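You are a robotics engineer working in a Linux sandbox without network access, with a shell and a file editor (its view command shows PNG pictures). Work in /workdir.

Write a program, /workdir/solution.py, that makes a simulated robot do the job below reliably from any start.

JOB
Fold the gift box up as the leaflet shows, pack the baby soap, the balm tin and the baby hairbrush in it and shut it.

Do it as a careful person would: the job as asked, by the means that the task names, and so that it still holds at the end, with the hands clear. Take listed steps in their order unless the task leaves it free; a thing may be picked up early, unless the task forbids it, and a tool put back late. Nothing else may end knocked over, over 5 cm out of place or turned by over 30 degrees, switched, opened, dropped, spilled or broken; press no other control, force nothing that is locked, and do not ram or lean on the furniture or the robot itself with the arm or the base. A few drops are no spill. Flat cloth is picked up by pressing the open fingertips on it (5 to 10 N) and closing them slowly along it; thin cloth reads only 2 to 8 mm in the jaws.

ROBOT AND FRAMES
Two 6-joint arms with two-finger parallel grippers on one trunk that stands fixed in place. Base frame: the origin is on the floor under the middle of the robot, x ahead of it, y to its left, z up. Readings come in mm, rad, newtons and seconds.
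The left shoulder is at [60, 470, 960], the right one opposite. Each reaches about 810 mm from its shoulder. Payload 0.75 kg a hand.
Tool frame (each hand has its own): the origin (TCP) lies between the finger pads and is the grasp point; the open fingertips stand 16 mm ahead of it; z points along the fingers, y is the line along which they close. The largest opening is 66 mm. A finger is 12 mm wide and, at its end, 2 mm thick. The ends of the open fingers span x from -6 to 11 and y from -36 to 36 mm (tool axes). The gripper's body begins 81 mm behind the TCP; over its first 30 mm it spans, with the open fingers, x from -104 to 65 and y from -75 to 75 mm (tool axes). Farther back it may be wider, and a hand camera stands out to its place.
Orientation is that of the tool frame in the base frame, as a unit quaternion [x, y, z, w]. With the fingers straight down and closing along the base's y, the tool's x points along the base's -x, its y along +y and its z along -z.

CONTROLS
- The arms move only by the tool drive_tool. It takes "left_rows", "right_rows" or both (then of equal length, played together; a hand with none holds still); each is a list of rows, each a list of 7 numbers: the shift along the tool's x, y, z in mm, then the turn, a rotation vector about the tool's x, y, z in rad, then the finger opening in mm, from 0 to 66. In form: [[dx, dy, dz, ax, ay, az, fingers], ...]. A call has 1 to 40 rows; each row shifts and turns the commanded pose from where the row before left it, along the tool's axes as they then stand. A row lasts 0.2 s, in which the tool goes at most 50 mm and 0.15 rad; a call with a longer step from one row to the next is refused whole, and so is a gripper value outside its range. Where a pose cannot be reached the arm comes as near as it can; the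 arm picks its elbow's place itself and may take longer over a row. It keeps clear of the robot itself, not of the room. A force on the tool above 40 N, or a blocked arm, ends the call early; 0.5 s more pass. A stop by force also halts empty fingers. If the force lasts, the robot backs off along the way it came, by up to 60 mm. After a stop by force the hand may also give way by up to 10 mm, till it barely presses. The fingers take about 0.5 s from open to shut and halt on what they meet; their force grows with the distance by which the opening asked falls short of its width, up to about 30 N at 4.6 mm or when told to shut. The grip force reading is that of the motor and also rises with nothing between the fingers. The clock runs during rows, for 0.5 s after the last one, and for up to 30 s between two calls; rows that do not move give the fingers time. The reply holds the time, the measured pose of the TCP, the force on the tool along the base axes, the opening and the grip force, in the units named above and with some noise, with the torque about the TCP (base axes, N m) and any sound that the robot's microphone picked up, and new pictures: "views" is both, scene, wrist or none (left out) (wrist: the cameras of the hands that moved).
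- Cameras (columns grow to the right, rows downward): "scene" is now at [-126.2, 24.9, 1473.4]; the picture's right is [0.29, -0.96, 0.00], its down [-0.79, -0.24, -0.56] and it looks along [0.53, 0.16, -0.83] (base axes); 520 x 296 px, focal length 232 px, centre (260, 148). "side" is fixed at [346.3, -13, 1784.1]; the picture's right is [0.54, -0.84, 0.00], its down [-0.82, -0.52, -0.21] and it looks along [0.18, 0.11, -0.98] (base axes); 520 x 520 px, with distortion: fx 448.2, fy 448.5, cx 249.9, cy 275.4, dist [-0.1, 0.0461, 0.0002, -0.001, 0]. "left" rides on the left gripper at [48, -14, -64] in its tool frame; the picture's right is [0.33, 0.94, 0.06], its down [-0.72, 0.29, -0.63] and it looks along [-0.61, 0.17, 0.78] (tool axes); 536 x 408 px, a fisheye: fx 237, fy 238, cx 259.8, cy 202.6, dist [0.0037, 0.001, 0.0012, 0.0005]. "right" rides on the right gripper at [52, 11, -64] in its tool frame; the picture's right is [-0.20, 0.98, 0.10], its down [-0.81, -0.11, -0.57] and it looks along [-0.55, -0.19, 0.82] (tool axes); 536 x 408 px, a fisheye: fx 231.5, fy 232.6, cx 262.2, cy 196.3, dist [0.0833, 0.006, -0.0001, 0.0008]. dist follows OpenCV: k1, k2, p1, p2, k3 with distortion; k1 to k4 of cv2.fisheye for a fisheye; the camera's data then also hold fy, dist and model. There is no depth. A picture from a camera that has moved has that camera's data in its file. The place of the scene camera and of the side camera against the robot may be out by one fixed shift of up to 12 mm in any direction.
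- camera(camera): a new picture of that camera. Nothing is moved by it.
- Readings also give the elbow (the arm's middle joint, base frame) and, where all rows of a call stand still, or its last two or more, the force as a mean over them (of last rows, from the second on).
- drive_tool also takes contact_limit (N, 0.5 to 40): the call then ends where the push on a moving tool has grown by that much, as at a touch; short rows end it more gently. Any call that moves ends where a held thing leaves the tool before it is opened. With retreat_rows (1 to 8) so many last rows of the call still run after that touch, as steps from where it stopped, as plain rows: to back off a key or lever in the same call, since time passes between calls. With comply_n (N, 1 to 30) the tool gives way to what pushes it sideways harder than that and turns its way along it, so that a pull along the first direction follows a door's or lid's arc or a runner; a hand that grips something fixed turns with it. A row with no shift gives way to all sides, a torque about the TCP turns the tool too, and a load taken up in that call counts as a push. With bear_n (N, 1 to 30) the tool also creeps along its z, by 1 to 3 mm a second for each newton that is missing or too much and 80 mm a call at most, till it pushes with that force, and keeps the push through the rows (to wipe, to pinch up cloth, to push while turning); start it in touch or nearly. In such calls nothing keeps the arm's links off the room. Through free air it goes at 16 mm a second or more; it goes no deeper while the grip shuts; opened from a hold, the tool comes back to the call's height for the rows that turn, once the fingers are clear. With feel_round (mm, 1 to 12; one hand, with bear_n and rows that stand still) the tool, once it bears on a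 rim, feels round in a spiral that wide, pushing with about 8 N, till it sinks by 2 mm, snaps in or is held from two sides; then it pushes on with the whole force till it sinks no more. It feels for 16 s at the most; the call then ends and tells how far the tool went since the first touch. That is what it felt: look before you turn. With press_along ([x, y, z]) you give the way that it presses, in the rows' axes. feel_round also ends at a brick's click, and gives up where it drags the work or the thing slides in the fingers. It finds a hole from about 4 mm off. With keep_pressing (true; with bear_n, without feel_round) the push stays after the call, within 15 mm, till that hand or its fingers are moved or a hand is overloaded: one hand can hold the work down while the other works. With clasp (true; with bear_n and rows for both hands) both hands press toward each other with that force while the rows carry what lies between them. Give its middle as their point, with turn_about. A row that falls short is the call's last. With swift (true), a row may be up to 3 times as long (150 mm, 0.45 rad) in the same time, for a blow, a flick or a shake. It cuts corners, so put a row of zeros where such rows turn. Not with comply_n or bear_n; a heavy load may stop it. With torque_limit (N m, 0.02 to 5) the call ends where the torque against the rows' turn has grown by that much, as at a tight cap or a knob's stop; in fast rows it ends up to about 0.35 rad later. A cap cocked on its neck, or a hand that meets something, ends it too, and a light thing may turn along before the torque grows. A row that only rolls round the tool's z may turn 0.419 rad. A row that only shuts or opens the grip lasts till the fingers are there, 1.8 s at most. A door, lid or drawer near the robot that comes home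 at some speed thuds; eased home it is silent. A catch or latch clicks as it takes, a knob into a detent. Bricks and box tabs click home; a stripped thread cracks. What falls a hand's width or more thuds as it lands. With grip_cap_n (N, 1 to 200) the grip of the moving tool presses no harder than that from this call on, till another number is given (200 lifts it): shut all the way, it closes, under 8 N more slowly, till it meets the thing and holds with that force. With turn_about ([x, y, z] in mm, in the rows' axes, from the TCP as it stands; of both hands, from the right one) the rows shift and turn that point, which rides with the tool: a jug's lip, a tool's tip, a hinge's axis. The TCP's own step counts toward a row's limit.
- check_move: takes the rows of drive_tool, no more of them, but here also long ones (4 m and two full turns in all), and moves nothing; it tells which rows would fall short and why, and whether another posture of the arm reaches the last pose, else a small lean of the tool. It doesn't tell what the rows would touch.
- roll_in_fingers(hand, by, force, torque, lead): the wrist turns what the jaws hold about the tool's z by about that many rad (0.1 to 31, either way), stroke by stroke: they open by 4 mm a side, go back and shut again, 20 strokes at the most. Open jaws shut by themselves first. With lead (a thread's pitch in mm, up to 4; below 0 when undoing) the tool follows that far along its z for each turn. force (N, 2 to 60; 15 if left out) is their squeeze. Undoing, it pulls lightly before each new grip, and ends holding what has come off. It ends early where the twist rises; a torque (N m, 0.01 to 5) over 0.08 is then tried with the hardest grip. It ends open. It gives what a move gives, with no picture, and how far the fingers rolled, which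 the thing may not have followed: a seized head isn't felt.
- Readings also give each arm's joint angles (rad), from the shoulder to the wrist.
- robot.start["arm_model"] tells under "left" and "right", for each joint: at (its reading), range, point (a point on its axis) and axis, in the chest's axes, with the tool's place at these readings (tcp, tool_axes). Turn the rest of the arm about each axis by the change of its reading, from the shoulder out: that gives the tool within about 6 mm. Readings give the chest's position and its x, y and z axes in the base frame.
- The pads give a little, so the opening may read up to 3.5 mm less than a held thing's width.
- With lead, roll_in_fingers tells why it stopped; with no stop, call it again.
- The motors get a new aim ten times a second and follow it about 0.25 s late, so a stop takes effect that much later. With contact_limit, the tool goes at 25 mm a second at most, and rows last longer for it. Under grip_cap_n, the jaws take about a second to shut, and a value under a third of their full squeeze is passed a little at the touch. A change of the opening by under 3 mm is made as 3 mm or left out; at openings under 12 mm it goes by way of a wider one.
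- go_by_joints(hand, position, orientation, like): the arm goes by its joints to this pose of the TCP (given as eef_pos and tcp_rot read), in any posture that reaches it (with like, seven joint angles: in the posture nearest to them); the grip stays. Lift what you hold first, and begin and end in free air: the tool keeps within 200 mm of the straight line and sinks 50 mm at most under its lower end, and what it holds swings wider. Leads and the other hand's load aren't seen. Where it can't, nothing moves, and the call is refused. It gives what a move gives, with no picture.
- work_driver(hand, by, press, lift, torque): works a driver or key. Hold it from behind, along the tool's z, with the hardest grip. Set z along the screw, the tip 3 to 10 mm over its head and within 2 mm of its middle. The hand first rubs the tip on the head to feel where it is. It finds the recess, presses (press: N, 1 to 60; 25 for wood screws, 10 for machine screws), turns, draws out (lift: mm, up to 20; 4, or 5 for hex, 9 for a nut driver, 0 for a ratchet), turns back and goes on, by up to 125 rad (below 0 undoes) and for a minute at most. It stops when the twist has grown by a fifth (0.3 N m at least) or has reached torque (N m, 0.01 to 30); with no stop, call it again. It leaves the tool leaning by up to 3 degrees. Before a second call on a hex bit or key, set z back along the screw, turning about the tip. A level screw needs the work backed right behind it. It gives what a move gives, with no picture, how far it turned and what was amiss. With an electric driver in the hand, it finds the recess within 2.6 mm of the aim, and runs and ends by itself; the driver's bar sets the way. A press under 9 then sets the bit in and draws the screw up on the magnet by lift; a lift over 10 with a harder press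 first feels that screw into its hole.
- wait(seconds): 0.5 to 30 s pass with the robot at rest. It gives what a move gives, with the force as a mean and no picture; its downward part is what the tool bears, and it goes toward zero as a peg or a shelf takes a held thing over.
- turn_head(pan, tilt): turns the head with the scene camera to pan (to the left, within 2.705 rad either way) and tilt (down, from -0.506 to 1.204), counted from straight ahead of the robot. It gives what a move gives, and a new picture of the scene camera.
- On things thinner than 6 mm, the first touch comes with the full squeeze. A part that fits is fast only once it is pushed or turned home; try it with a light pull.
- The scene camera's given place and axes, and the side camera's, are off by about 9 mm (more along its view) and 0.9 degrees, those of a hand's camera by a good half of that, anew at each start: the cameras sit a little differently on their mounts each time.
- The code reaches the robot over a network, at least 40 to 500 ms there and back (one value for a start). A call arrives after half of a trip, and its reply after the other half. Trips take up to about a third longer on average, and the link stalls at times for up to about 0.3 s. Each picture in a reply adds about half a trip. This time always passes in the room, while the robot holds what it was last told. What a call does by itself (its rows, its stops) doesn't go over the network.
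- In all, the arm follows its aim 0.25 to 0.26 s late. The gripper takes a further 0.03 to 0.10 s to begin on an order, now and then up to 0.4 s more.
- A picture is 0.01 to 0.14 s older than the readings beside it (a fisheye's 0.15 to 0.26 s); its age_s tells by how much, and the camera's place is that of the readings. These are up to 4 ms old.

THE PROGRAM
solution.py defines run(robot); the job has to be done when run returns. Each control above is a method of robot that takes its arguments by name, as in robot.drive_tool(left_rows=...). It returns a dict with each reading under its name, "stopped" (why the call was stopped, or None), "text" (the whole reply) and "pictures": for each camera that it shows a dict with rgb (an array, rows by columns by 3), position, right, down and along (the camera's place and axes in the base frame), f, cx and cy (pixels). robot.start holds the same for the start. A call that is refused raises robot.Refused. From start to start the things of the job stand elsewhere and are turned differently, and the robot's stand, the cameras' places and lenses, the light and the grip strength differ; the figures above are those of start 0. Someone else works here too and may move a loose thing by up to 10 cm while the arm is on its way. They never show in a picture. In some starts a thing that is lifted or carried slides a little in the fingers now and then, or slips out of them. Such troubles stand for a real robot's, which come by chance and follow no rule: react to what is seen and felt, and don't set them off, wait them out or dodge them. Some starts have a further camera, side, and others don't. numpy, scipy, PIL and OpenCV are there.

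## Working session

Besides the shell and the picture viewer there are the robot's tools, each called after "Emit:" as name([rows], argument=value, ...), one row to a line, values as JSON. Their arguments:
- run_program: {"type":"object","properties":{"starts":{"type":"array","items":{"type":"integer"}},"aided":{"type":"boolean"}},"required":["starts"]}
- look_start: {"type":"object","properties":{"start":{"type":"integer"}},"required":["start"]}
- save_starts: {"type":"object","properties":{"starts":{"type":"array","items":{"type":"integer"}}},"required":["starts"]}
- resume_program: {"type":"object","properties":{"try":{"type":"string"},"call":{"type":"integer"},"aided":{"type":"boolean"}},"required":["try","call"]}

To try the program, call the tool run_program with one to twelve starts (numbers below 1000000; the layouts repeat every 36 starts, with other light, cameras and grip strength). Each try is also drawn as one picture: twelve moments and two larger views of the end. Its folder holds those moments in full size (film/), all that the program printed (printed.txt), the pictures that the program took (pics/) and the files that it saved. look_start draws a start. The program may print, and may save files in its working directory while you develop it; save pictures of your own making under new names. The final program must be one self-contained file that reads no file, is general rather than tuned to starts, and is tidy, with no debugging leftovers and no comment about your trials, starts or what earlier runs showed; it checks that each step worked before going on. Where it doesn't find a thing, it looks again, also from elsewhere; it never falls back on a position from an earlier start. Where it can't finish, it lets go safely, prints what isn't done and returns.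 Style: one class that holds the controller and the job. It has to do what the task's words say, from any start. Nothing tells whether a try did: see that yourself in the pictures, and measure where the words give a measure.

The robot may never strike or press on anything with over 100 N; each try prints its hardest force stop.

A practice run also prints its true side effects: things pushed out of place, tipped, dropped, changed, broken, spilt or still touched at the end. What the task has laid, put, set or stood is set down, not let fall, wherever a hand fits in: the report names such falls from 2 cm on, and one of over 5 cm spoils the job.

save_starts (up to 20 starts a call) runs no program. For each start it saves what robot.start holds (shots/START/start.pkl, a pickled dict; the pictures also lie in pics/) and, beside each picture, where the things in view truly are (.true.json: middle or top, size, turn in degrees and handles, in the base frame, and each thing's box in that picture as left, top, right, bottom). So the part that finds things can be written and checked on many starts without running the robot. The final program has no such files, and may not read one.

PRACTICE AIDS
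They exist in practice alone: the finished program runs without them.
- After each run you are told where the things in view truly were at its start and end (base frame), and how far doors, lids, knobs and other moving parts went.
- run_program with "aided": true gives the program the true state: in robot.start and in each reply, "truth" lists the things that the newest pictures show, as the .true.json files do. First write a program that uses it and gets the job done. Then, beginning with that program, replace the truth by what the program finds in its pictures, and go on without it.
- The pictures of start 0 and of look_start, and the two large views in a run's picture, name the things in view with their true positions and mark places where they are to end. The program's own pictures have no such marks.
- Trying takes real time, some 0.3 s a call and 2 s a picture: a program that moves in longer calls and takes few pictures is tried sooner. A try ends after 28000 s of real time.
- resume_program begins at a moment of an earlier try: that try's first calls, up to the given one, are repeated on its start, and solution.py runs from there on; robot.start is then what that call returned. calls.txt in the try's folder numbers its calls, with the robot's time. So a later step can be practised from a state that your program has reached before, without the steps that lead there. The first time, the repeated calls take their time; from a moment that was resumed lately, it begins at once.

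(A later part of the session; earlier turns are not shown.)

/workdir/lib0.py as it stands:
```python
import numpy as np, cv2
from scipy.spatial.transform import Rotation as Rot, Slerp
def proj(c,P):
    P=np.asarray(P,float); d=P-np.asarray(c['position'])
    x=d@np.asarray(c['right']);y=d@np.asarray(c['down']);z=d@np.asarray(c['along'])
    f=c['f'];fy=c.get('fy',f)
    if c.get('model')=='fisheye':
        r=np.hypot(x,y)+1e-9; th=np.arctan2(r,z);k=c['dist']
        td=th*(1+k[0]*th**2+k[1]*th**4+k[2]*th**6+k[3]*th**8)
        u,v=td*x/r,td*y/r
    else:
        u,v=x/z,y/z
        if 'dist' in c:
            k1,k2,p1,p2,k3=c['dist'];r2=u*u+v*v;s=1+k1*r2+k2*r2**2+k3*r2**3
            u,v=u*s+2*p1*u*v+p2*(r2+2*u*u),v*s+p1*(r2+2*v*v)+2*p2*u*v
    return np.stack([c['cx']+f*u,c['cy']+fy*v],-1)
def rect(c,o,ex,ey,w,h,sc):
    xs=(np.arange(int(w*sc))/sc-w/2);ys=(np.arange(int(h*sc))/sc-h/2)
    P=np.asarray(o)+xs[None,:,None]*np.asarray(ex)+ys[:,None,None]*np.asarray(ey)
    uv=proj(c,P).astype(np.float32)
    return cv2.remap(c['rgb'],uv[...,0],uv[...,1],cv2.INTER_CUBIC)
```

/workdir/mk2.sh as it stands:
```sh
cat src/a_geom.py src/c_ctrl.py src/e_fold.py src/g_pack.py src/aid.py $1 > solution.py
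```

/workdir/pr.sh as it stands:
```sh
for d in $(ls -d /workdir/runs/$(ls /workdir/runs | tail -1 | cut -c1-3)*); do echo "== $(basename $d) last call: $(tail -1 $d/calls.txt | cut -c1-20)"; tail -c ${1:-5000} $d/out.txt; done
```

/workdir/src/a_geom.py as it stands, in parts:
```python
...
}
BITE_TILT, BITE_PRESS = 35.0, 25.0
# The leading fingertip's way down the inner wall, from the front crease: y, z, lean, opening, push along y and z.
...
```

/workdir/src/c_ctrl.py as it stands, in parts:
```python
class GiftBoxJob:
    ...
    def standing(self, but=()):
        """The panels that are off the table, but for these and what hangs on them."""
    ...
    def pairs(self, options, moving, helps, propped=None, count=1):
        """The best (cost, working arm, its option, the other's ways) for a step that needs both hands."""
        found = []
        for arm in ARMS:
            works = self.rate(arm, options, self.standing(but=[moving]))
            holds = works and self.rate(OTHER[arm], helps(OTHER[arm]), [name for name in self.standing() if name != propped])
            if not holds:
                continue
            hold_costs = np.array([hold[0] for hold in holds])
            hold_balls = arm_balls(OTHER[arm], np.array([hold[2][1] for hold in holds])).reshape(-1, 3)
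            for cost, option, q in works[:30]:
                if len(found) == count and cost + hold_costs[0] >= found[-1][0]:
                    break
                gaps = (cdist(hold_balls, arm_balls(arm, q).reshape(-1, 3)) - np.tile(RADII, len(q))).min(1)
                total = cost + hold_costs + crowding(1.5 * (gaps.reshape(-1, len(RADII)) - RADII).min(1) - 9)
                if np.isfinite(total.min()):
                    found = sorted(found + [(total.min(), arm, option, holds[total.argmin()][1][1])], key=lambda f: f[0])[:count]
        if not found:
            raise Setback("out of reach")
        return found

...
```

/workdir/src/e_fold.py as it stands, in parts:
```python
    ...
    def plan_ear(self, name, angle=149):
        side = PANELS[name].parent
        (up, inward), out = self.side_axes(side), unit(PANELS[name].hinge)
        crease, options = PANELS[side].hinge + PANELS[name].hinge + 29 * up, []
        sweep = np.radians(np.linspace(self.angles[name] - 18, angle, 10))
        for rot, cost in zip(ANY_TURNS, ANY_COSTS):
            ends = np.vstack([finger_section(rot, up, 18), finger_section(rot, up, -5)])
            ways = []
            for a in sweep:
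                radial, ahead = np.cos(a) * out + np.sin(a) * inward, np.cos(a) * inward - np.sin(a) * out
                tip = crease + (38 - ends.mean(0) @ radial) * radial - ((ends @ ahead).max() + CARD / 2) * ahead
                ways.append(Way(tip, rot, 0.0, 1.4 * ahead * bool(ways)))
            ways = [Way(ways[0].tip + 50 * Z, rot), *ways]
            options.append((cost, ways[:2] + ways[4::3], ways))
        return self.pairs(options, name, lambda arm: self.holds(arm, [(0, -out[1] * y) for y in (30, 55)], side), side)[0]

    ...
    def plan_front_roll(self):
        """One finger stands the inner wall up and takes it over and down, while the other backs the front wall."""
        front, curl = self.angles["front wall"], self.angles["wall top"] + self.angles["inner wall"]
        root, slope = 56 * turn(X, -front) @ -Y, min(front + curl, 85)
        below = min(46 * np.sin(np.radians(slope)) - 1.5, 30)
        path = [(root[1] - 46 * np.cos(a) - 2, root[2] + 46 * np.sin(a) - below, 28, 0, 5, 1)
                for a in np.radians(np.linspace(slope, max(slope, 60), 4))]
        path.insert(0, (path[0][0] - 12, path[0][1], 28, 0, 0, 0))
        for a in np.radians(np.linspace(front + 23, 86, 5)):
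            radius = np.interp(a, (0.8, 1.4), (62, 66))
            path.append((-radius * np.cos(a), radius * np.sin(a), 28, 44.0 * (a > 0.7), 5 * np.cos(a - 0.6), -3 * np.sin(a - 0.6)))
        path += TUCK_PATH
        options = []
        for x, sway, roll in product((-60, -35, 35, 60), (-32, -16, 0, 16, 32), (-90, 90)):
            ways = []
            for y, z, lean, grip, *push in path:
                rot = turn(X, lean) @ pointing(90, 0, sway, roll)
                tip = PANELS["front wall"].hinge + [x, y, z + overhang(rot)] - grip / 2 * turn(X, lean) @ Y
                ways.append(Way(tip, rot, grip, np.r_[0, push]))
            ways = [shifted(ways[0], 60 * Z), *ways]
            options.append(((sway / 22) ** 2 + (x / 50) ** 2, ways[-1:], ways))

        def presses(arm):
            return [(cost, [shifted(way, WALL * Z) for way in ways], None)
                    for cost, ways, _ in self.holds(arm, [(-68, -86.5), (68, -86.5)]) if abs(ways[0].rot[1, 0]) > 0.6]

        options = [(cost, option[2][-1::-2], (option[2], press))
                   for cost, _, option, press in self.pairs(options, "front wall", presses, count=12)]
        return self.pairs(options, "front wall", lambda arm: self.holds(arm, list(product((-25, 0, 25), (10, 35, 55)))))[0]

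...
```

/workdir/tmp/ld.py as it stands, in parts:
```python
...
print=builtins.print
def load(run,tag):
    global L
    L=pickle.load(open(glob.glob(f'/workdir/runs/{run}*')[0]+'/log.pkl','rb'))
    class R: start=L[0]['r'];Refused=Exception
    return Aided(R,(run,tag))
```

```bash
cd /workdir && cat src/g_pack.py src/aid.py x.py; cat dry.py; cat cal.py
```

```text
    # ---- Carrying the loose things

    def plan_carry(self, name, places):
        """The best arm, grasp and release that take a thing to one of these places (cost, x, y, heading)."""
        thing = self.things.pop(name)
        centre, heading = self.in_box(thing.centre), thing.heading - np.degrees(self.pose[3])
        grasps = []
        for about, lean, sway in product(range(0, 360, 30 if name == "tin" else 180), range(-40, 41, 10), (-10, 0, 10)):
            rot = pointing(heading + about, lean, sway)
            opening = min(66.0, thing.size[1] + 20)
            height = 2 + overhang(rot) + opening / 2 * abs(rot[2, 1])
            tip = np.r_[centre[:2], 13] + rot[:, 2] * (height - 13) / rot[2, 2]
            grasp = Way(tip, rot, opening)
            grasps.append(((lean / 25) ** 2 + (sway / 8) ** 2, [shifted(grasp, 80 * Z), grasp], None))
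        best = (np.inf,)
        for arm in ARMS:
            options = []
            for (cost, (_, (_, grasp), _), _), (own, x, y, turned) in product(self.rate(arm, grasps, self.standing())[:40], places):
                rot = turn(Z, turned - heading)
                release = Way(rot @ (grasp.tip - centre) + [x, y, centre[2]], rot @ grasp.rot, thing.size[1] + 9)
                options.append((cost + own, [shifted(release, 80 * Z), release], (grasp, release)))
            for cost, option, _ in self.rate(arm, options, self.standing())[:1]:
                best = min(best, (cost, arm, *option[2]), key=lambda b: b[0])
        self.things[name] = thing
        return best

    def carry(self, name, places):
        _, arm, grasp, release = self.plan_carry(name, places)
        print(name, _, arm, grasp.rot[:, 2], release.tip)
        self.park(OTHER[arm])
        self.reach(arm, shifted(grasp, 80 * Z))
        self.move({arm: [shifted(grasp, 28 * Z)]})
        self.settle(arm, within=2)
        self.move({arm: [grasp]}, pace=10)
        self.move({arm: [grasp._replace(grip=0.0)] * 6}, grip_cap_n=9)
        print(self.reading[arm + "_grip_width"])
        held, placed = grasp._replace(grip=0.0), release._replace(grip=0.0)
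        self.things.pop(name)
        self.move({arm: [shifted(held, 15 * Z), shifted(held, 80 * Z)]}, pace=15)
        self.reach(arm, shifted(placed, 80 * Z))
        self.settle(arm, within=2.5)
        self.move({arm: [shifted(placed, 12 * Z), placed._replace(push=-1.5 * Z)]}, pace=12)
        print(self.reading[arm + "_grip_width"], self.miss(arm))
        self.move({arm: [release] * 3}, grip_cap_n=200)
        self.withdraw(arm, by=80)

import pickle, time
np.set_printoptions(precision=2, suppress=True, linewidth=200)
exec(open('/workdir/cal.py').read())
class Logged:
    def __init__(s, robot): s.robot=robot; s.start=robot.start; s.Refused=robot.Refused; s.log=[dict(tag='start',r=robot.start)]
    def __getattr__(s, name):
        def call(**k):
            r=getattr(s.robot,name)(**k); s.log.append(dict(tag=name,r=r))
            if name=='drive_tool':
                for l in r['text'].split('\n'):
                    if 'reach' in l or 'short' in l or 'sound' in l or 'heard' in l or 'click' in l: print('   !',len(s.log)-1,l[:200])
            return r
        return call
def tname(n): return n[9:].replace('lid wing','wing').replace('lid flap','flap')
class Aided(GiftBoxJob):
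    def __init__(s, robot, resume=None):
        super().__init__(Logged(robot))
        if resume:
            import glob
            L=pickle.load(open(glob.glob(f'/workdir/runs/{resume[0]}*')[0]+'/log.pkl','rb'))
            s.__dict__.update(eval([e for e in L if e['tag']==resume[1] and 'state' in e][-1]['state'],{**globals(),'array':lambda a,shape=None,dtype=None:np.array(a,dtype).reshape(shape or np.shape(a)),'float64':float,'uint8':np.uint8,'inf':np.inf}))
            return
        x=[t for t in robot.start['truth'] if t['name']=='gift box'][0]['centre'][0]
        c=CAL[min(CAL,key=lambda k:abs(k-x))]; s.pose=np.array(c['pose'])
        for a in ARMS: s.offsets[a]=np.radians(c[a][0]); s.shift[a]=np.array(c[a][1])
    def drive(s, steps, **o):
        super().drive(steps, **o)
        s.robot.log[-1]['cmd']={a:dict(qc=inverse(a,*s.command[a]),aim=s.aim[a].copy(),push=s.push[a],sense=s.sense[a].copy()) for a in steps}
    def settle(s, arm, **k):
        m=np.linalg.norm(s.miss(arm));n=len(s.robot.log);super().settle(arm,**k);s.robot.log[0].setdefault('settle',[]).append((arm[0],round(m,1),round(np.linalg.norm(s.miss(arm)),1),len(s.robot.log)-n))
    def mark(s, tag):
        with np.printoptions(precision=9,threshold=99999):
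            s.robot.log[-1].update(tag=tag,state=repr({k:v for k,v in s.__dict__.items() if k not in('robot','reading','T')}))
        pass
    def note(s, tag, arm=None, cams=None):
        s.T={}
        for c in cams or [arm or 'scene']:
            s.T.update({t['name']:t for t in s.robot.camera(camera=c)['truth']}); s.robot.log[-1]['tag']=tag
        I=lambda a:','.join('%.0f'%x for x in a); R=spin(Z,s.pose[3]); b=s.T.get('gift box')
        print(f'#{len(s.robot.log)-1}',tag,*[f"{a[0]}:m({I(s.miss(a))}) F({I(np.array(s.reading[a+'_force'])@R)})" for a in ([arm]+[OTHER[arm]]*int(s.push[OTHER[arm]].any()) if arm else [])],
              *[f"{tname(n).replace('left ','L').replace('right ','R').replace(' ','')}={t['now']:.0f}" for n,t in sorted(s.T.items()) if 'now' in t and abs(t['now']-s.angles[tname(n)])>1.5],
              f"box({I(s.in_box(b['centre']))},{b['yaw']-np.degrees(s.pose[3]):.0f},t{b['tilt']})" if b and (abs(s.in_box(b['centre'])).max()>1.5 or b['tilt'] or abs(b['yaw']-np.degrees(s.pose[3]))>1) else '')
    def look(s, tag='look'):
        s.note(tag,cams=['scene','side']); T=s.T
        M={'gift box':('centre',0,0),'gift box left side':('pivot',-86.5,0),'gift box right side':('pivot',86.5,0),'gift box front wall':('pivot',0,-91.6),'gift box back wall':('pivot',0,91.5)}
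        K=[k for k in M if k in T];a=np.array([M[k][1:] for k in K]);b=np.array([T[k][M[k][0]][:2] for k in K])
        y=np.radians(T['gift box']['yaw']) if 'gift box' in T else s.pose[3]
        s.pose[[0,1,3]]=least_squares(lambda x:np.r_[(a@spin(Z,x[2])[:2,:2].T+x[:2]-b).ravel(),(x[2]-y)*(57 if 'gift box' in T else 1)],[0,0,y]).x
        s.things.update({k:Thing(np.array(T[n]['centre']),T[n]['yaw'],np.array(T[n]['size'])) for k,n in(('soap','baby soap'),('tin','balm tin'),('brush','baby hairbrush')) if n in T})
        s.angles.update({tname(n):t['now'] for n,t in T.items() if 'now' in t}); s.mark(tag)
    def save(s): pickle.dump(s.robot.log,open('log.pkl','wb'))
import builtins
_out=open('out.txt','w')
def print(*a,**k): builtins.print(*a,**k,file=_out,flush=True)
def crease(j,name,rest,goal):
    for k in range(9):
        if j.angles[name]+(name=='inner wall')*j.angles['wall top']>=rest: break
        try: j.bite(name,goal)
        except Setback as e:
            print(name,e)
            for a in ARMS:
                if j.tip_in_box(a)[2]<40: j.withdraw(a)
        j.look(name)
def run(robot):
    j=Aided(robot,resume=('063','ajar'))
    try:
        j.roll_front();j.look('rolled')
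    except Exception as e:
        import traceback;print(traceback.format_exc()[-200:])
    finally: j.save()
# kinematic dry run of solution.py: python3 dry.py START
import sys,pickle,json,time,os
exec(open('/workdir/solution.py').read());os.chdir('/workdir/tmp')
print=builtins.print
class Fake:
    Refused=RuntimeError
    def __init__(s,n):
        s.start=pickle.load(open(f'/workdir/shots/{n}/start.pkl','rb'));import glob
        T=json.load(open(glob.glob(f'/workdir/shots/{n}/pics/*scene*.true.json')[0]));s.start['truth']=T if isinstance(T,list) else T['things']
        s.r=dict(s.start);s.rows=0
    def drive_tool(s,**k):
        r=s.r=dict(s.r);r['stopped']=None;r['text']=''
        for a in ARMS:
            p=np.array(r[a+'_eef_pos']);R=Rotation.from_quat(r[a+'_tcp_rot']).as_matrix()
            for w in k.get(a+'_rows',[]): p=p+R@w[:3];R=R@Rotation.from_rotvec(w[3:6]).as_matrix();r[a+'_grip_width']=w[6];s.rows+=1
            r[a+'_eef_pos']=p;r[a+'_tcp_rot']=Rotation.from_matrix(R).as_quat();r[a+'_joint angles']=np.insert(inverse(a,p,R),2,0)
        return r
    def camera(s,camera): return s.start
f=Fake(int(sys.argv[1]));t=time.time();run(f);print('cpu',time.time()-t,'rows',f.rows)
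CAL= {392: {'pose': [392.1988, 60.3413, 737.3333, 0.0814], 'left': ([1.194, 0.517, -0.347, -4.076, -4.006, -8.056], [-15.16, -1.46, -0.03]), 'right': ([-0.116, 0.116, -0.193, 0.51, 2.107, -0.624], [6.06, -0.44, -0.33])}, 457: {'pose': [457.1119, 95.026, 739.6667, 0.2429], 'left': ([0.337, 0.262, -0.215, -1.657, 0.982, -1.315], [1.41, 0.04, 0.35]), 'right': ([-0.739, 0.263, -0.19, 3.353, 3.686, -0.512], [13.19, -4.06, 0.85])}, 440: {'pose': [439.8616, 76.144, 745.6667, -0.4249], 'left': ([0.271, 0.205, 0.075, -0.806, -1.428, -3.548], [-2.67, 1.11, 1.57]), 'right': ([-0.024, -0.276, -0.191, 0.523, 1.002, 1.645], [2.59, -0.12, -1.93])}}
```

```bash
cd /workdir && export OMP_NUM_THREADS=1 && cat tmp/ld.py; cat show.py; cat vis.py; cat tmp/fg.py
```

```text
import sys,pickle,glob
exec(open('/workdir/solution.py').read())
print=builtins.print
def load(run,tag):
    global L
    L=pickle.load(open(glob.glob(f'/workdir/runs/{run}*')[0]+'/log.pkl','rb'))
    class R: start=L[0]['r'];Refused=Exception
    return Aided(R,(run,tag))
import sys,pickle,glob
from lib0 import *
# usage: show.py run cam [first last step] ; rectified crop round the box for side cam
run=sorted(glob.glob(f'runs/{sys.argv[1]}*'))[-1];L=pickle.load(open(run+'/log.pkl','rb'));cams=sys.argv[2].split(',')
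I=[];b=None
for i,e in enumerate(L):
    for t in e['r'].get('truth') or []:
        if t['name']=='gift box': b=t['centre']
    for cam in cams:
        c=e['r'].get('pictures',{}).get(cam)
        if c is None or i==0: continue
        im=c['rgb']
        if cam in('side','scene'):
            u=proj(c,np.array(b)+[0,0,30]);w=105 if cam=='side' else 70
            im=cv2.warpAffine(im,np.array([[200/w,0,200-u[0]*200/w],[0,200/w,152-u[1]*200/w]]),(400,304),flags=cv2.INTER_CUBIC)
        else: im=cv2.resize(im[::-1,::-1],(400,304),interpolation=cv2.INTER_AREA)
        im=(255*(im[:,:,::-1]/255.)**.75).astype(np.uint8).copy();cv2.putText(im,f"{i} {e['tag']}",(3,14),0,.5,(0,255,255),1);I.append(im)
if len(sys.argv)>3: I=eval('I['+sys.argv[3]+']')
I+=[I[0]*0]*(-len(I)%4) if len(I)>4 else []
cv2.imwrite('tmp/a.png',np.vstack([np.hstack(I[i:i+4]) for i in range(0,len(I),4)]))
from scipy.spatial import cKDTree
from scipy.ndimage import map_coordinates
from scipy.optimize import least_squares
CARD=1.0
def sym(h): return h+[(-x,y) for x,y in h[::-1]]
def mirror(p): return [(-x,y) for x,y in p[::-1]]
SIDE=[(86.5,-88.2),(135.5,-88.2),(135.5,88.2),(86.5,88.2)]
FEAR=[(90.5,-147.3),(123.5,-147.3),(133.6,-127.4),(133.6,-88.2),(90.5,-88.2)]
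BEAR=[(90.5,88.2),(133.6,88.2),(133.6,126.1),(123.5,146.1),(90.5,146.1)]
WING=[(82,147.5),(96.6,153.7),(108.8,167.3),(122.8,192.9),(122.8,292.6),(82,309)]
# name: parent, hinge point, hinge axis, outline
PANELS={
 'base':(None,None,None,sym([(86.5,-91.6),(86.5,91.5)])),
 'sideR':('base',(86.5,0),(0,-1),SIDE),'sideL':('base',(-86.5,0),(0,1),mirror(SIDE)),
 'fearR':('sideR',(0,-88.2),(-1,0),FEAR),'fearL':('sideL',(0,-88.2),(-1,0),mirror(FEAR)),
 'bearR':('sideR',(0,88.2),(1,0),BEAR),'bearL':('sideL',(0,88.2),(1,0),mirror(BEAR)),
 'front':('base',(0,-91.6),(-1,0),sym([(87.5,-140.7),(87.5,-91.6)])),
 'top':('front',(0,-140.7),(-1,0),sym([(84,-147.5),(84,-140.7)])),
 'inner':('top',(0,-147.5),(-1,0),sym([(29.8,-193.6),(31.8,-196.5),(63.3,-196.5),(65.3,-193.6),(80.8,-193.6),(83.6,-147.5)])),
 'back':('base',(0,91.5),(1,0),sym([(87.5,91.5),(87.5,140.5)])),
 'lid':('back',(0,140.5),(1,0),sym([(82,140.5),(82,315.9)])),
 'wingR':('lid',(82,0),(0,-1),WING),'wingL':('lid',(-82,0),(0,1),mirror(WING)),
 'flap':('lid',(0,313.8),(1,0),sym([(77.8,313.8),(65.1,356)])),
}
def to_pixels(c,d):
    x,y,z=d[...,0],d[...,1],d[...,2]
    if c.get('model')=='fisheye':
        r=np.hypot(x,y)+1e-9;t=np.arctan2(r,z);k=c['dist'];t2=t*t
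        s=t*(1+t2*(k[0]+t2*(k[1]+t2*(k[2]+t2*k[3]))))/r
        u,v=x*s,y*s
    else:
        z=np.maximum(z,1e-3);u,v=x/z,y/z
        if 'dist' in c:
            k1,k2,p1,p2,k3=c['dist'];r2=u*u+v*v;s=1+k1*r2+k2*r2**2+k3*r2**3
            u,v=u*s+2*p1*u*v+p2*(r2+2*u*u),v*s+p1*(r2+2*v*v)+2*p2*u*v
    return np.stack([c['cx']+c['f']*u,c['cy']+c.get('fy',c['f'])*v],-1)
def to_rays(c,px):
    m=(np.asarray(px,float)-[c['cx'],c['cy']])/[c['f'],c.get('fy',c['f'])]
    if c.get('model')=='fisheye':
        r=np.linalg.norm(m,axis=-1)+1e-9;t=r.copy();k=c['dist']
        for _ in range(12):
            t2=t*t;t=0.5*t+0.5*r/(1+t2*(k[0]+t2*(k[1]+t2*(k[2]+t2*k[3]))))
        return np.concatenate([m*(np.sin(t)/r)[...,None],np.cos(t)[...,None]],-1)
    d=np.concatenate([m,np.ones_like(m[...,:1])],-1)
    if 'dist' in c:
        for _ in range(8): d[...,:2]+=(px-to_pixels(c,d))/c['f']
    return d/np.linalg.norm(d,axis=-1,keepdims=True)
def card_edges(c,step=3):
    im=cv2.GaussianBlur(c['rgb'].astype(np.float32),(0,0),0.7)
    r,g=im[...,0],im[...,1]
    m=cv2.morphologyEx(((g-r)/(g+r+20)>0.17).astype(np.uint8),cv2.MORPH_OPEN,np.ones((3,3)))
    P=[];N=[]
    for k in cv2.findContours(m,cv2.RETR_LIST,cv2.CHAIN_APPROX_NONE)[0]:
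        k=k[:,0].astype(float)
        if len(k)<30: continue
        t=np.roll(k,-3,0)-np.roll(k,3,0);t/=np.linalg.norm(t,axis=1)[:,None]+1e-9
        P.append(k[::step]);N.append(np.c_[-t[:,1],t[:,0]][::step])
    if not P: return np.zeros((0,2)),np.zeros((0,2)),m
    P=np.vstack(P);N=np.vstack(N);t=np.arange(-4,5.01,.5)
    S=P[:,None]+t[:,None]*N[:,None]
    a=map_coordinates(r,[S[...,1],S[...,0]],order=1)
    d=np.maximum(a[:,2:]-a[:,:-2],0);w=np.maximum(d-0.6*d.max(1,keepdims=True),0)+1e-9
    off=(w*t[1:-1]).sum(1)/w.sum(1)
    out=a[:,-4:].min(1);ins=a[:,:3].mean(1)
    ok=(out>55)&(out>1.5*ins+15)&(ins>0.01)&(abs(off)<3)
    return (P+(off[:,None]-0.3)*N)[ok],N[ok],m
def panel_frames(pose,ang):
    F={'base':(rz(pose[3]),np.array(pose[:3],float))}
    for n,(par,hp,ax,_) in PANELS.items():
        if par:
            R,p=F[par];a=np.radians(ang.get(n,0.));A=rx(a*ax[0]) if ax[0] else ry(a*ax[1]);h=np.array([*hp,0.])
            F[n]=(R@A,p+R@(h-A@h))
    return F
NAMES=list(PANELS)
def _edges():
    E=[];S=[]
    for i,n in enumerate(NAMES):
        o=np.array(PANELS[n][3],float)
        for j,z in enumerate((-CARD/2,CARD/2)):
            for a,b in zip(o,np.roll(o,-1,0)):
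                k=int(np.ceil(np.linalg.norm(b-a)/3))
                S+=[(len(E),t,2*i+j) for t in np.arange(k)/k]
                E.append((i,*a,z,*b,z))
    return np.array(E),np.array(S)
EDGES,SAMPLES=_edges()
def edge_ends(pose,ang):
    F=panel_frames(pose,ang);i=EDGES[:,0].astype(int)
    R=np.array([F[n][0] for n in NAMES])[i];p=np.array([F[n][1] for n in NAMES])[i]
    return np.einsum('nij,nj->ni',R,EDGES[:,1:4])+p,np.einsum('nij,nj->ni',R,EDGES[:,4:7])+p
def silhouette(c,cp,cR,A,B):
    e=SAMPLES[:,0].astype(int);D=(B-A)[e];P=A[e]+SAMPLES[:,1:2]*D
    d=(P-cp)@cR;u=to_pixels(c,d).clip(-3000,3000)
    h,w=c['rgb'].shape[:2];m=np.zeros((h*2,w*2),np.uint8)
    cut=np.flatnonzero(np.diff(SAMPLES[:,2]))+1
    loops=np.split(np.round((u*2+.5)*16).astype(np.int32),cut)
    for a,b in zip(loops[::2],loops[1::2]):
        for l in (a,b,(a+b)//2): cv2.fillPoly(m,[l],1,shift=4)
    D=D/np.linalg.norm(D,axis=1)[:,None]
    u=to_pixels(c,d+1.5*D@cR);t=to_pixels(c,d+2*D@cR)-u;n=np.c_[-t[:,1],t[:,0]]/(np.linalg.norm(t,axis=1)[:,None]+1e-9)
    ok=(d[:,2]>0.1*np.linalg.norm(d,axis=1))&(u[:,0]>3)&(u[:,0]<w-4)&(u[:,1]>3)&(u[:,1]<h-4)
    u,n,e=u[ok],n[ok],e[ok]
    at=lambda s:m[tuple(np.round((u+s*n)*2+.5).astype(int).T[::-1])]>0
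    a,b=at(1.0)|at(3),at(-1.0)|at(-3)
    n=np.where(a[:,None],-n,n);ok=a!=b
    return u[ok],n[ok],e[ok],m
def match(c,cp,cR,A,B,gate):
    u,n,e,_=silhouette(c,cp,cR,A,B)
    if len(u)==0 or len(c['px'])==0: return np.zeros(0,int),np.zeros(0,int)
    k=gate*1.5
    d,i=cKDTree(np.c_[u,k*n]).query(np.c_[c['px'],k*c['nr']])
    ok=np.flatnonzero(d<gate)
    return ok,e[i[ok]]
def edge_residual(c,cp,cR,A,B,m):
    n=np.cross(A[m[1]]-cp,B[m[1]]-cp);n/=np.linalg.norm(n,axis=1)[:,None]
    return c['f']*((n@cR)*c['rays'][m[0]]).sum(1)
def prepare(c):
    c=dict(c);c['px'],c['nr'],c['mask']=card_edges(c);c['rays']=to_rays(c,c['px'])
    c['R']=Rot.from_matrix(np.c_[c['right'],c['down'],c['along']]).as_matrix();c['p']=np.array(c['position'],float)
    return c
def expm(v): return Rot.from_rotvec(v).as_matrix()
import sys,pickle,os
for f in('dev','kin','vis'): exec(open(f+'.py').read())
np.set_printoptions(precision=2)
def dark_edges(rgb):
    v=cv2.GaussianBlur(rgb.astype(np.float32).max(2),(0,0),0.7)
    m=cv2.morphologyEx((v<62).astype(np.uint8),cv2.MORPH_OPEN,np.ones((3,3)))
    P=[];N=[]
    for k in cv2.findContours(m,cv2.RETR_LIST,cv2.CHAIN_APPROX_NONE)[0]:
        k=k[:,0].astype(float)
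        if len(k)<100: continue
        t=np.roll(k,-3,0)-np.roll(k,3,0);t/=np.linalg.norm(t,axis=1)[:,None]+1e-9
        P.append(k[::2]);N.append(np.c_[-t[:,1],t[:,0]][::2])
    P=np.vstack(P);N=np.vstack(N);t=np.arange(-4,5.01,.5)
    S=P[:,None]+t[:,None]*N[:,None];a=map_coordinates(v,[S[...,1],S[...,0]],order=1)
    d=np.maximum(a[:,2:]-a[:,:-2],0);w=np.maximum(d-0.6*d.max(1,keepdims=True),0)+1e-9
    off=(w*t[1:-1]).sum(1)/w.sum(1);ok=(a[:,-4:].min(1)>a[:,:3].mean(1)+40)&(abs(off)<3)
    return (P+(off[:,None]-.3)*N)[ok],N[ok]
def lines(s,g):
    x0,x1,yi,yo,a0,a1,b0,b1,c0,c1=s;A=[];B=[]
    for sg in(1,-1):
        T=np.array([[x0,yi,16],[x1,yi,16],[x1,yo,16],[x0,yo,16]]);D=np.array([[a0,b0,-1],[a1,b1,-1],[a1,c1,-1],[a0,c0,-1]])*35
        for i in range(4):
            for a,b in((T[i],T[i]+D[i]),(T[i],T[(i+1)%4])):
                A.append((a+[0,g/2,0])*[1,sg,1]);B.append((b+[0,g/2,0])*[1,sg,1])
    return np.array(A),np.array(B)
def fmatch(c,p,R,A,B,gate):
    U=[];Nn=[];E=[]
    for f in(0,8):
        Vs=np.vstack([A[f:f+8],B[f:f+8]])-p
        for e in range(f,f+8):
            n=unit(np.cross(A[e]-p,B[e]-p));d=Vs@n
            if d.min()<-1e-3 and d.max()>1e-3: continue
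            if d.max()>1e-3: n=-n
            k=int(np.linalg.norm(B[e]-A[e]))+1;P=A[e]+((np.arange(k)+.5)/k)[:,None]*(B[e]-A[e])
            u=to_pixels(c,(P-p)@R);v=to_pixels(c,(P+.1*n-p)@R)-u
            U.append(u);Nn.append(v/np.linalg.norm(v,axis=1)[:,None]);E+=[e]*k
    U=np.vstack(U);Nn=np.vstack(Nn);E=np.array(E);k=gate*2
    d,i=cKDTree(np.c_[c['px'],k*c['nr']]).query(np.c_[U,k*Nn]);ok=d<gate
    return i[ok],E[ok]
C=[]
for st in sorted(map(int,os.listdir('shots'))):
    d=pickle.load(open(f'shots/{st}/start.pkl','rb'))
    for h in H:
        c=dict(d['pictures'][h]);c['px'],c['nr']=dark_edges(c['rgb']);c['rays']=to_rays(c,c['px']);R=Rot.from_quat(d[h+'_tcp_rot']).as_matrix()
        c['p0']=R.T@(c['position']-d[h+'_eef_pos']);c['R']=R.T@np.c_[c['right'],c['down'],c['along']];c['x']=np.zeros(6);c['id']=(st,h);C.append(c)
s=np.array([-2.5,9.5,0,2,-.5,.2,.07,.07,.42,.42])
cam=lambda c,x:(c['p0']+x[:3],expm(np.radians(x[3:]))@c['R'])
sig=np.array([5,5,5,.4,.4,.4])*2
for it,gate in enumerate((60,50,35,20,10,6,5,5,4,4,4)):
    A,B=lines(s,66)
    Hh=np.diag(1/np.array([3,3,.01,.3]+[.2]*6)**2);gg=0;rr=[]
    for c in C:
        m=c['m']=fmatch(c,*cam(c,c['x']),A,B,gate)
        f=lambda x,A=A,B=B:np.r_[edge_residual(c,*cam(c,x),A,B,m),x/sig]
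        r=least_squares(f,c['x'],loss='cauchy',f_scale=gate/5);c['x']=r.x;r=r.fun;c['r']=r
        w=1/(1+(r/(gate/5))**2);w[-6:]=1
        Jc=np.array([(f(c['x']+e*.01)-r)/.01 for e in np.eye(6)]).T;Jx=np.array([(f(c['x'],*lines(s+e*.001,66))-r)/.001 for e in np.eye(10)]).T
        Ci=np.linalg.inv(Jc.T@(w[:,None]*Jc));Wx=Jx.T@(w[:,None]*Jc)
        Hh=Hh+Jx.T@(w[:,None]*Jx)-Wx@Ci@Wx.T;gg=gg+Jx.T@(w*r)-Wx@Ci@Jc.T@(w*r)
    if it>=2: s=s-np.linalg.solve(Hh,gg)
print(s.round(3).tolist(),np.median([np.median(abs(c['r'])) for c in C]))
Xs=np.array([c['x'] for c in C]);print(Xs.mean(0),Xs.std(0),sorted(len(c['m'][0]) for c in C)[::6])
print(np.std([c['R'].T@c['x'][:3] for c in C],0))
for c in C:
    if c['id'][0] in(26,32,6): print(c['id'],c['x'],len(c['m'][0]))
```

```bash
cd /workdir && nproc; free -g; ls tmp; ls runs | wc -l; du -sh runs; df -h . | tail -1; cat runs/067*/out.txt; cat runs/066*/out.txt
```

```text
2
               total        used        free      shared  buff/cache   available
Mem:               3           0           3           0           0           3
Swap:              0           0           0
a.png
an.py
b.png
ba.pkl
ba.py
ba2.py
ba3.py
ba4.py
ba5.py
cams.pkl
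fg.py
fr.py
g.py
id.py
it.py
k.py
l.py
ld.py
log.pkl
m.py
o.py
o.txt
sc.pkl
src_034
sy.py
t.py
tb.py
top.py
top2.py
tr.py
ty.py
val.py
z.py
74
2.3G	runs
/dev/vda        252G  3.9G   78G   5% /
12)]
                                  ~~~~~~~~~~^^^^^^^^^^^^^^^^^^^^^^^^^^^^^^^^^^^^^^^^^^
  File "solution.py", line 481, in pairs
    raise Setback("out of reach")
<run_path>.Setback: out of reach

6.212658040437177 right [ 0.    0.47 -0.88] [ 0.   35.    3.12] [-0.05 -0.36 -0.93]
#9 roll r:m(-1,2,1) F(-4,-7,3) l:m(-0,1,1) F(-1,2,17) 
#12 roll r:m(2,2,2) F(-3,-5,-1) l:m(0,1,1) F(-1,2,18) innerwall=24 walltop=5 box(2,0,0,1,t0)
#15 roll r:m(2,-0,2) F(-2,-5,-1) l:m(0,1,1) F(-3,3,18) frontwall=2 innerwall=29 walltop=8 box(2,0,0,1,t0)
#18 roll r:m(2,-1,3) F(-1,-7,1) l:m(0,1,1) F(-2,2,18) innerwall=41 walltop=13 box(2,1,0,1,t0)
#21 roll r:m(1,-1,-3) F(-2,-7,3) l:m(0,1,1) F(-2,3,18) frontwall=2 innerwall=72 walltop=11 box(2,1,0,1,t0)
#24 roll r:m(1,-1,-2) F(0,-4,-1) l:m(0,1,1) F(-2,3,18) frontwall=18 innerwall=72 walltop=11 box(2,1,0,1,t0)
#27 roll r:m(-1,4,2) F(5,-1,-1) l:m(0,1,1) F(-2,3,18) frontwall=39 innerwall=71 Lfrontear=75 walltop=9 box(2,1,0,1,t0)
#30 roll r:m(-2,-1,-2) F(1,-3,-0) l:m(1,2,1) F(-1,1,17) frontwall=50 innerwall=66 Lfrontear=79 walltop=9 box(3,1,0,1,t0)
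#33 roll r:m(-2,-0,-3) F(-2,-4,2) l:m(1,2,1) F(-3,2,17) frontwall=66 innerwall=69 Lfrontear=84 Rfrontear=85 walltop=8 box(3,1,0,1,t0)
#36 roll r:m(-2,0,-2) F(-2,-3,3) l:m(1,2,1) F(-1,2,17) frontwall=80 innerwall=62 Lfrontear=87 Rfrontear=88 walltop=7 box(3,1,0,1,t0)
#39 roll r:m(-2,3,1) F(-4,-3,5) l:m(1,2,1) F(-2,2,15) frontwall=90 innerwall=70 Lfrontear=91 Rfrontear=90 walltop=8 box(3,1,0,1,t0)
#42 roll r:m(-1,-1,0) F(-4,-4,8) l:m(1,2,1) F(-1,1,16) frontwall=91 innerwall=90 Lfrontear=92 Rfrontear=94 walltop=14 box(3,1,0,1,t0)
#45 roll r:m(2,2,4) F(-5,-4,13) l:m(1,2,1) F(-2,0,16) frontwall=91 innerwall=104 Lfrontear=91 Rfrontear=92 walltop=13 box(3,1,0,1,t0)
#48 roll r:m(3,5,6) F(-1,3,10) l:m(1,1,1) F(-2,2,16) frontwall=90 innerwall=113 Lfrontear=90 Lside=83 Rfrontear=90 walltop=15 box(3,1,0,1,t0)
#51 roll r:m(3,6,7) F(2,6,12) l:m(1,1,1) F(-2,1,16) frontwall=90 innerwall=119 Lfrontear=90 Lside=85 Rfrontear=90 walltop=22 box(3,0,0,1,t0)
#54 roll r:m(3,4,6) F(2,5,14) l:m(1,1,1) F(-2,0,15) frontwall=90 innerwall=123 Lfrontear=90 Lside=87 Rfrontear=90 Rside=87 walltop=44 box(3,0,0,1,t0)
#57 pinch 8.1 z19 r:m(-1,-5,-6) F(-4,-6,-6) l:m(1,1,1) F(-1,2,19) frontwall=91 innerwall=121 Lfrontear=90 Lside=88 Rfrontear=90 Rside=88 walltop=58 box(3,0,1,1,t1)
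#60 pinch 8.1 z17 r:m(0,1,-2) F(2,3,6) l:m(2,1,1) F(-1,-1,14) frontwall=90 innerwall=120 Lfrontear=90 Lside=88 Rfrontear=90 Rside=88 walltop=59 box(3,0,0,1,t0)
#63 pinch 8.1 z16 r:m(-0,-0,-1) F(4,4,21) l:m(2,1,-0) F(1,-0,14) frontwall=90 innerwall=120 Lfrontear=90 Lside=88 Rfrontear=90 Rside=88 walltop=60 box(3,0,0,1,t0)
#67 rolled frontwall=52 innerwall=72 Lfrontear=86 Lside=88 Rfrontear=86 Rside=88 walltop=33 box(4,1,0,1,t0)
```

```bash
cd /workdir && export OMP_NUM_THREADS=1 && python3 - <<'E'
import re
s=open('src/c_ctrl.py').read()
s=s.replace("self.standing(but=[moving]))","self.standing(but=moving))")
open('src/c_ctrl.py','w').write(s)
s=open('src/e_fold.py').read()
s=s.replace("self.pairs(options, name, lambda","self.pairs(options, [name], lambda")
s=s.replace('self.pairs(options, "front wall",','self.pairs(options, FRONT,')
open('src/e_fold.py','w').write(s)
s=open('src/a_geom.py').read()
s=s.replace('BITE_TILT, BITE_PRESS =','FRONT = ("front wall", "left front ear", "right front ear")\nBITE_TILT, BITE_PRESS =')
open('src/a_geom.py','w').write(s)
E
sh mk2.sh x.py; cat > tmp/t.py <<'E'
exec(open('/workdir/tmp/ld.py').read())
j=load('063','ajar');print(j.pose,j.angles)
t=time.time()
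cost, arm, (_, _, (ways, press)), hold = j.plan_front_roll()
print(time.time()-t,cost, arm, ways[0].tip, ways[0].rot[:, 2], hold[1].tip, hold[1].rot[:, 2], press[1].tip, press[1].rot.T[::2].ravel())
E
cd tmp; python3 t.py
```

```text
[416.    35.62 739.67   0.05] {'floor': 0.0, 'left side': 80.7, 'right side': 83.6, 'left front ear': 68.9, 'right front ear': 83.6, 'left back ear': 82.2, 'right back ear': 87.4, 'front wall': -0.0, 'wall top': 0.3, 'inner wall': 15.3, 'back wall': 0.0, 'lid': 0.0, 'left wing': 0.0, 'right wing': 0.0, 'flap': 0.0}
0.2164921760559082 7.447120462295393 right [  35.   -205.91   62.23] [ 0.    0.47 -0.88] [-25.    35.     3.25] [ 0.36 -0.05 -0.93] [-68.   -86.5   53.38] [-0.65 -0.65 -0.4   0.67 -0.24 -0.7 ]
```

Emit:
resume_program(try="063_start32", call=341, aided=true)

```text
start 32: the program ran to its end; ended at 831 s after 75 calls; force stops 0; side effects: gift box front is still touched; gift box roll is still touched; gift box inner is still touched; picture: runs/068_start32/film.png
truly, at the start (base frame, mm): gift box middle [457.0, 95.0, 740.0], turned 14.0 degrees; baby soap middle [346.0, -157.0, 750.0], turned 79.0 degrees; gift box inside top [457.0, 97.0, 741.0], turned 14.0 degrees; balm tin middle [319.0, -75.0, 748.0], turned 162.0 degrees; baby hairbrush middle [639.0, -236.0, 748.0], turned 158.0 degrees; gift box left side middle [349.0, 68.0, 740.0], turned to 0.0 degrees (shut 90.0, open 0.0); gift box left back ear middle [322.0, 181.0, 740.0], turned to 0.0 degrees (shut 90.0, open 0.0); gift box left front ear middle [378.0, -46.0, 740.0], turned to -0.0 degrees (shut 90.0, open 0.0); gift box inner wall middle [498.0, -72.0, 740.0], turned to 0.0 degrees (shut 90.0, open 0.0); gift box back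 wall middle [429.0, 208.0, 740.0], turned to -0.0 degrees (shut 90.0, open 0.0); gift box front wall middle [485.0, -18.0, 740.0], turned to -0.0 degrees (shut 90.0, open 0.0); gift box wall top middle [492.0, -45.0, 740.0], turned to -0.0 degrees (shut 90.0, open 0.0); gift box right side middle [565.0, 122.0, 740.0], turned to 0.0 degrees (shut 90.0, open 0.0); gift box left lid wing middle [304.0, 294.0, 740.0], turned to 0.0 degrees (shut 90.0, open 0.0); gift box lid middle [402.0, 315.0, 740.0], turned to 0.0 degrees (shut 90.0, open 0.0); gift box right back ear middle [537.0, 234.0, 740.0], turned to 0.0 degrees (shut 90.0, open 0.0)
truly, at the end (base frame, mm): gift box middle [423.0, 28.0, 787.0], turned 3.0 degrees; baby soap middle [379.0, -303.0, 750.0], turned 14.0 degrees; gift box inside top [422.0, 31.0, 788.0], turned 3.0 degrees; balm tin middle [487.0, -310.0, 748.0], turned 103.0 degrees; baby hairbrush middle [639.0, -236.0, 748.0], turned 158.0 degrees; gift box right front ear middle [484.0, -49.0, 834.0], turned to 88.8 degrees (shut 90.0, open 0.0); gift box inner wall middle [425.0, -32.0, 847.0], turned to 76.5 degrees (shut 90.0, open 0.0); gift box wall top middle [426.0, -53.0, 860.0], turned to 48.3 degrees (shut 90.0, open 0.0); gift box front wall middle [426.0, -58.0, 834.0], turned to 80.8 degrees (shut 90.0, open 0.0); gift box left front ear middle [368.0, -54.0, 833.0], turned to 88.8 degrees (shut 90.0, open 0.0); gift box right side middle [510.0, 39.0, 811.0], turned to 88.0 degrees (shut 90.0, open 0.0); gift box left side middle [335.0, 31.0, 811.0], turned to 88.0 degrees (shut 90.0, open 0.0); gift box right back ear middle [478.0, 124.0, 790.0], turned to 87.3 degrees (shut 90.0, open 0.0); gift box left back ear middle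 [358.0, 121.0, 789.0], turned to 82.1 degrees (shut 90.0, open 0.0); gift box back wall middle [418.0, 142.0, 760.0], turned to 5.0 degrees (shut 90.0, open 0.0); gift box lid middle [413.0, 252.0, 750.0], turned to 4.7 degrees (shut 90.0, open 0.0)
truly, parts that move: gift box left side turns from 90 (shut) to 0 (open) degrees: 0 at the start, 0 to 88 on the way, 88 at the end; gift box left back ear turns from 90 (shut) to 0 (open) degrees: 0 at the start, 0 to 82.2 on the way, 82.1 at the end; gift box left front ear turns from 90 (shut) to 0 (open) degrees: -0 at the start, -0 to 91.9 on the way, 88.8 at the end; gift box inner wall turns from 90 (shut) to 0 (open) degrees: 0 at the start, 0 to 123.4 on the way, 76.5 at the end; gift box back wall turns from 90 (shut) to 0 (open) degrees: -0 at the start, -0.2 to 5 on the way, 5 at the end; gift box front wall turns from 90 (shut) to 0 (open) degrees: -0 at the start, -0 to 90.8 on the way, 80.8 at the end; gift box wall top turns from 90 (shut) to 0 (open) degrees: -0 at the start, -0 to 60.2 on the way, 48.3 at the end; gift box right side turns from 90 (shut) to 0 (open) degrees: 0 at the start, 0 to 88 on the way, 88 at the end
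```

```bash
cd /workdir && sh pr.sh 2600
```

```text
== 068_start32 last call: 416 830.9 s camera
-6,2) l:m(-1,1,2) F(-1,3,18) 
#12 roll r:m(4,0,2) F(-1,-5,-1) l:m(-1,1,2) F(-2,2,17) innerwall=24 walltop=5 
#15 roll r:m(4,-0,3) F(1,-5,-2) l:m(-1,2,1) F(-3,3,17) innerwall=31 walltop=9 
#18 roll r:m(4,-3,3) F(1,-7,1) l:m(-1,2,1) F(-1,3,18) innerwall=40 walltop=12 box(2,1,0,1,t0)
#21 roll r:m(-5,1,-4) F(-3,-8,3) l:m(-1,2,1) F(-2,3,17) frontwall=2 innerwall=72 walltop=12 box(2,1,0,1,t0)
#24 roll r:m(-3,2,-3) F(0,-5,-2) l:m(-1,2,1) F(-2,3,18) frontwall=19 innerwall=74 walltop=12 box(2,2,0,1,t0)
#27 roll r:m(-2,6,3) F(4,-1,-0) l:m(-1,2,1) F(-2,3,18) frontwall=41 innerwall=67 Lfrontear=76 walltop=8 box(3,2,0,1,t0)
#30 roll r:m(-3,0,-0) F(-1,-4,0) l:m(0,3,1) F(-2,0,17) frontwall=52 innerwall=61 Lfrontear=80 walltop=7 box(3,2,0,1,t0)
#33 roll r:m(-2,0,-3) F(-4,-4,2) l:m(0,3,1) F(-2,1,17) frontwall=65 innerwall=70 Lfrontear=84 Rfrontear=85 walltop=8 box(3,2,0,1,t0)
#36 roll r:m(-1,1,-2) F(-5,-3,2) l:m(0,3,1) F(-1,1,16) frontwall=79 innerwall=63 Lfrontear=87 Rfrontear=88 walltop=8 box(3,2,0,1,t0)
#39 roll r:m(-2,2,1) F(-4,-3,4) l:m(0,3,1) F(-0,1,16) frontwall=87 innerwall=72 Lfrontear=89 Rfrontear=89 walltop=8 box(3,2,0,1,t0)
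#42 roll r:m(-2,0,0) F(-6,-4,8) l:m(0,2,2) F(-1,-0,15) frontwall=91 innerwall=91 Lfrontear=92 Rfrontear=93 walltop=12 box(3,2,0,1,t0)
#45 roll r:m(1,2,5) F(-6,-2,13) l:m(0,2,2) F(-1,-0,13) frontwall=91 innerwall=103 Lfrontear=91 Rfrontear=92 walltop=12 box(3,2,0,1,t0)
#48 roll r:m(3,6,7) F(-1,3,12) l:m(0,2,2) F(-1,0,15) frontwall=90 innerwall=114 Lfrontear=90 Lside=83 Rfrontear=90 walltop=15 box(3,2,0,1,t0)
#51 roll r:m(4,6,8) F(3,4,14) l:m(0,2,2) F(-0,0,15) frontwall=90 innerwall=118 Lfrontear=90 Lside=85 Rfrontear=90 walltop=23 box(3,2,0,1,t0)
#54 roll r:m(3,6,7) F(4,6,13) l:m(-0,1,2) F(-0,-0,14) frontwall=90 innerwall=123 Lfrontear=90 Lside=87 Rfrontear=90 Rside=87 walltop=47 box(2,1,0,1,t0)
#57 pinch 10.3 r:m(-3,1,-5) F(-5,-6,0) l:m(-0,1,2) F(-1,1,14) frontwall=90 innerwall=121 Lfrontear=90 Lside=88 Rfrontear=90 Rside=88 walltop=56 box(2,1,0,1,t0)
#65 press 8.6 r:m(2,1,-5) F(1,2,2) l:m(-1,-2,1) F(-1,0,12) frontwall=90 innerwall=119 Lfrontear=90 Lside=88 Rfrontear=90 Rside=88 walltop=60 box(5,1,0,1,t0)
#68 press 8.6 r:m(2,1,-5) F(1,1,2) l:m(-1,-2,0) F(0,1,17) frontwall=90 innerwall=120 Lfrontear=90 Lside=88 Rfrontear=90 Rside=88 walltop=60 box(5,2,0,1,t0)
#71 press 8.6 r:m(2,1,-5) F(1,2,1) l:m(-1,-2,0) F(0,-0,22) frontwall=90 innerwall=120 Lfrontear=90 Lside=88 Rfrontear=90 Rside=88 walltop=60 box(5,2,0,1,t0)
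#75 rolled backwall=5 frontwall=81 innerwall=76 Lfrontear=89 Lside=88 lid=5 Rfrontear=89 Rside=88 walltop=48 box(7,-7,47,-0,t14)
```

```bash
cd /workdir && python3 show.py 068 right,side -10: && cat runs/068*/out.txt | head -2
```

```text
7.447120462295393 right [  35.   -205.91   62.23] [ 0.    0.47 -0.88] [-25.    35.     3.25] [ 0.36 -0.05 -0.93] [-68.   -86.5   53.38] [-0.65 -0.65 -0.4   0.67 -0.24 -0.7 ]
#9 roll r:m(3,1,2) F(-4,-6,2) l:m(-1,1,2) F(-1,3,18) 
```

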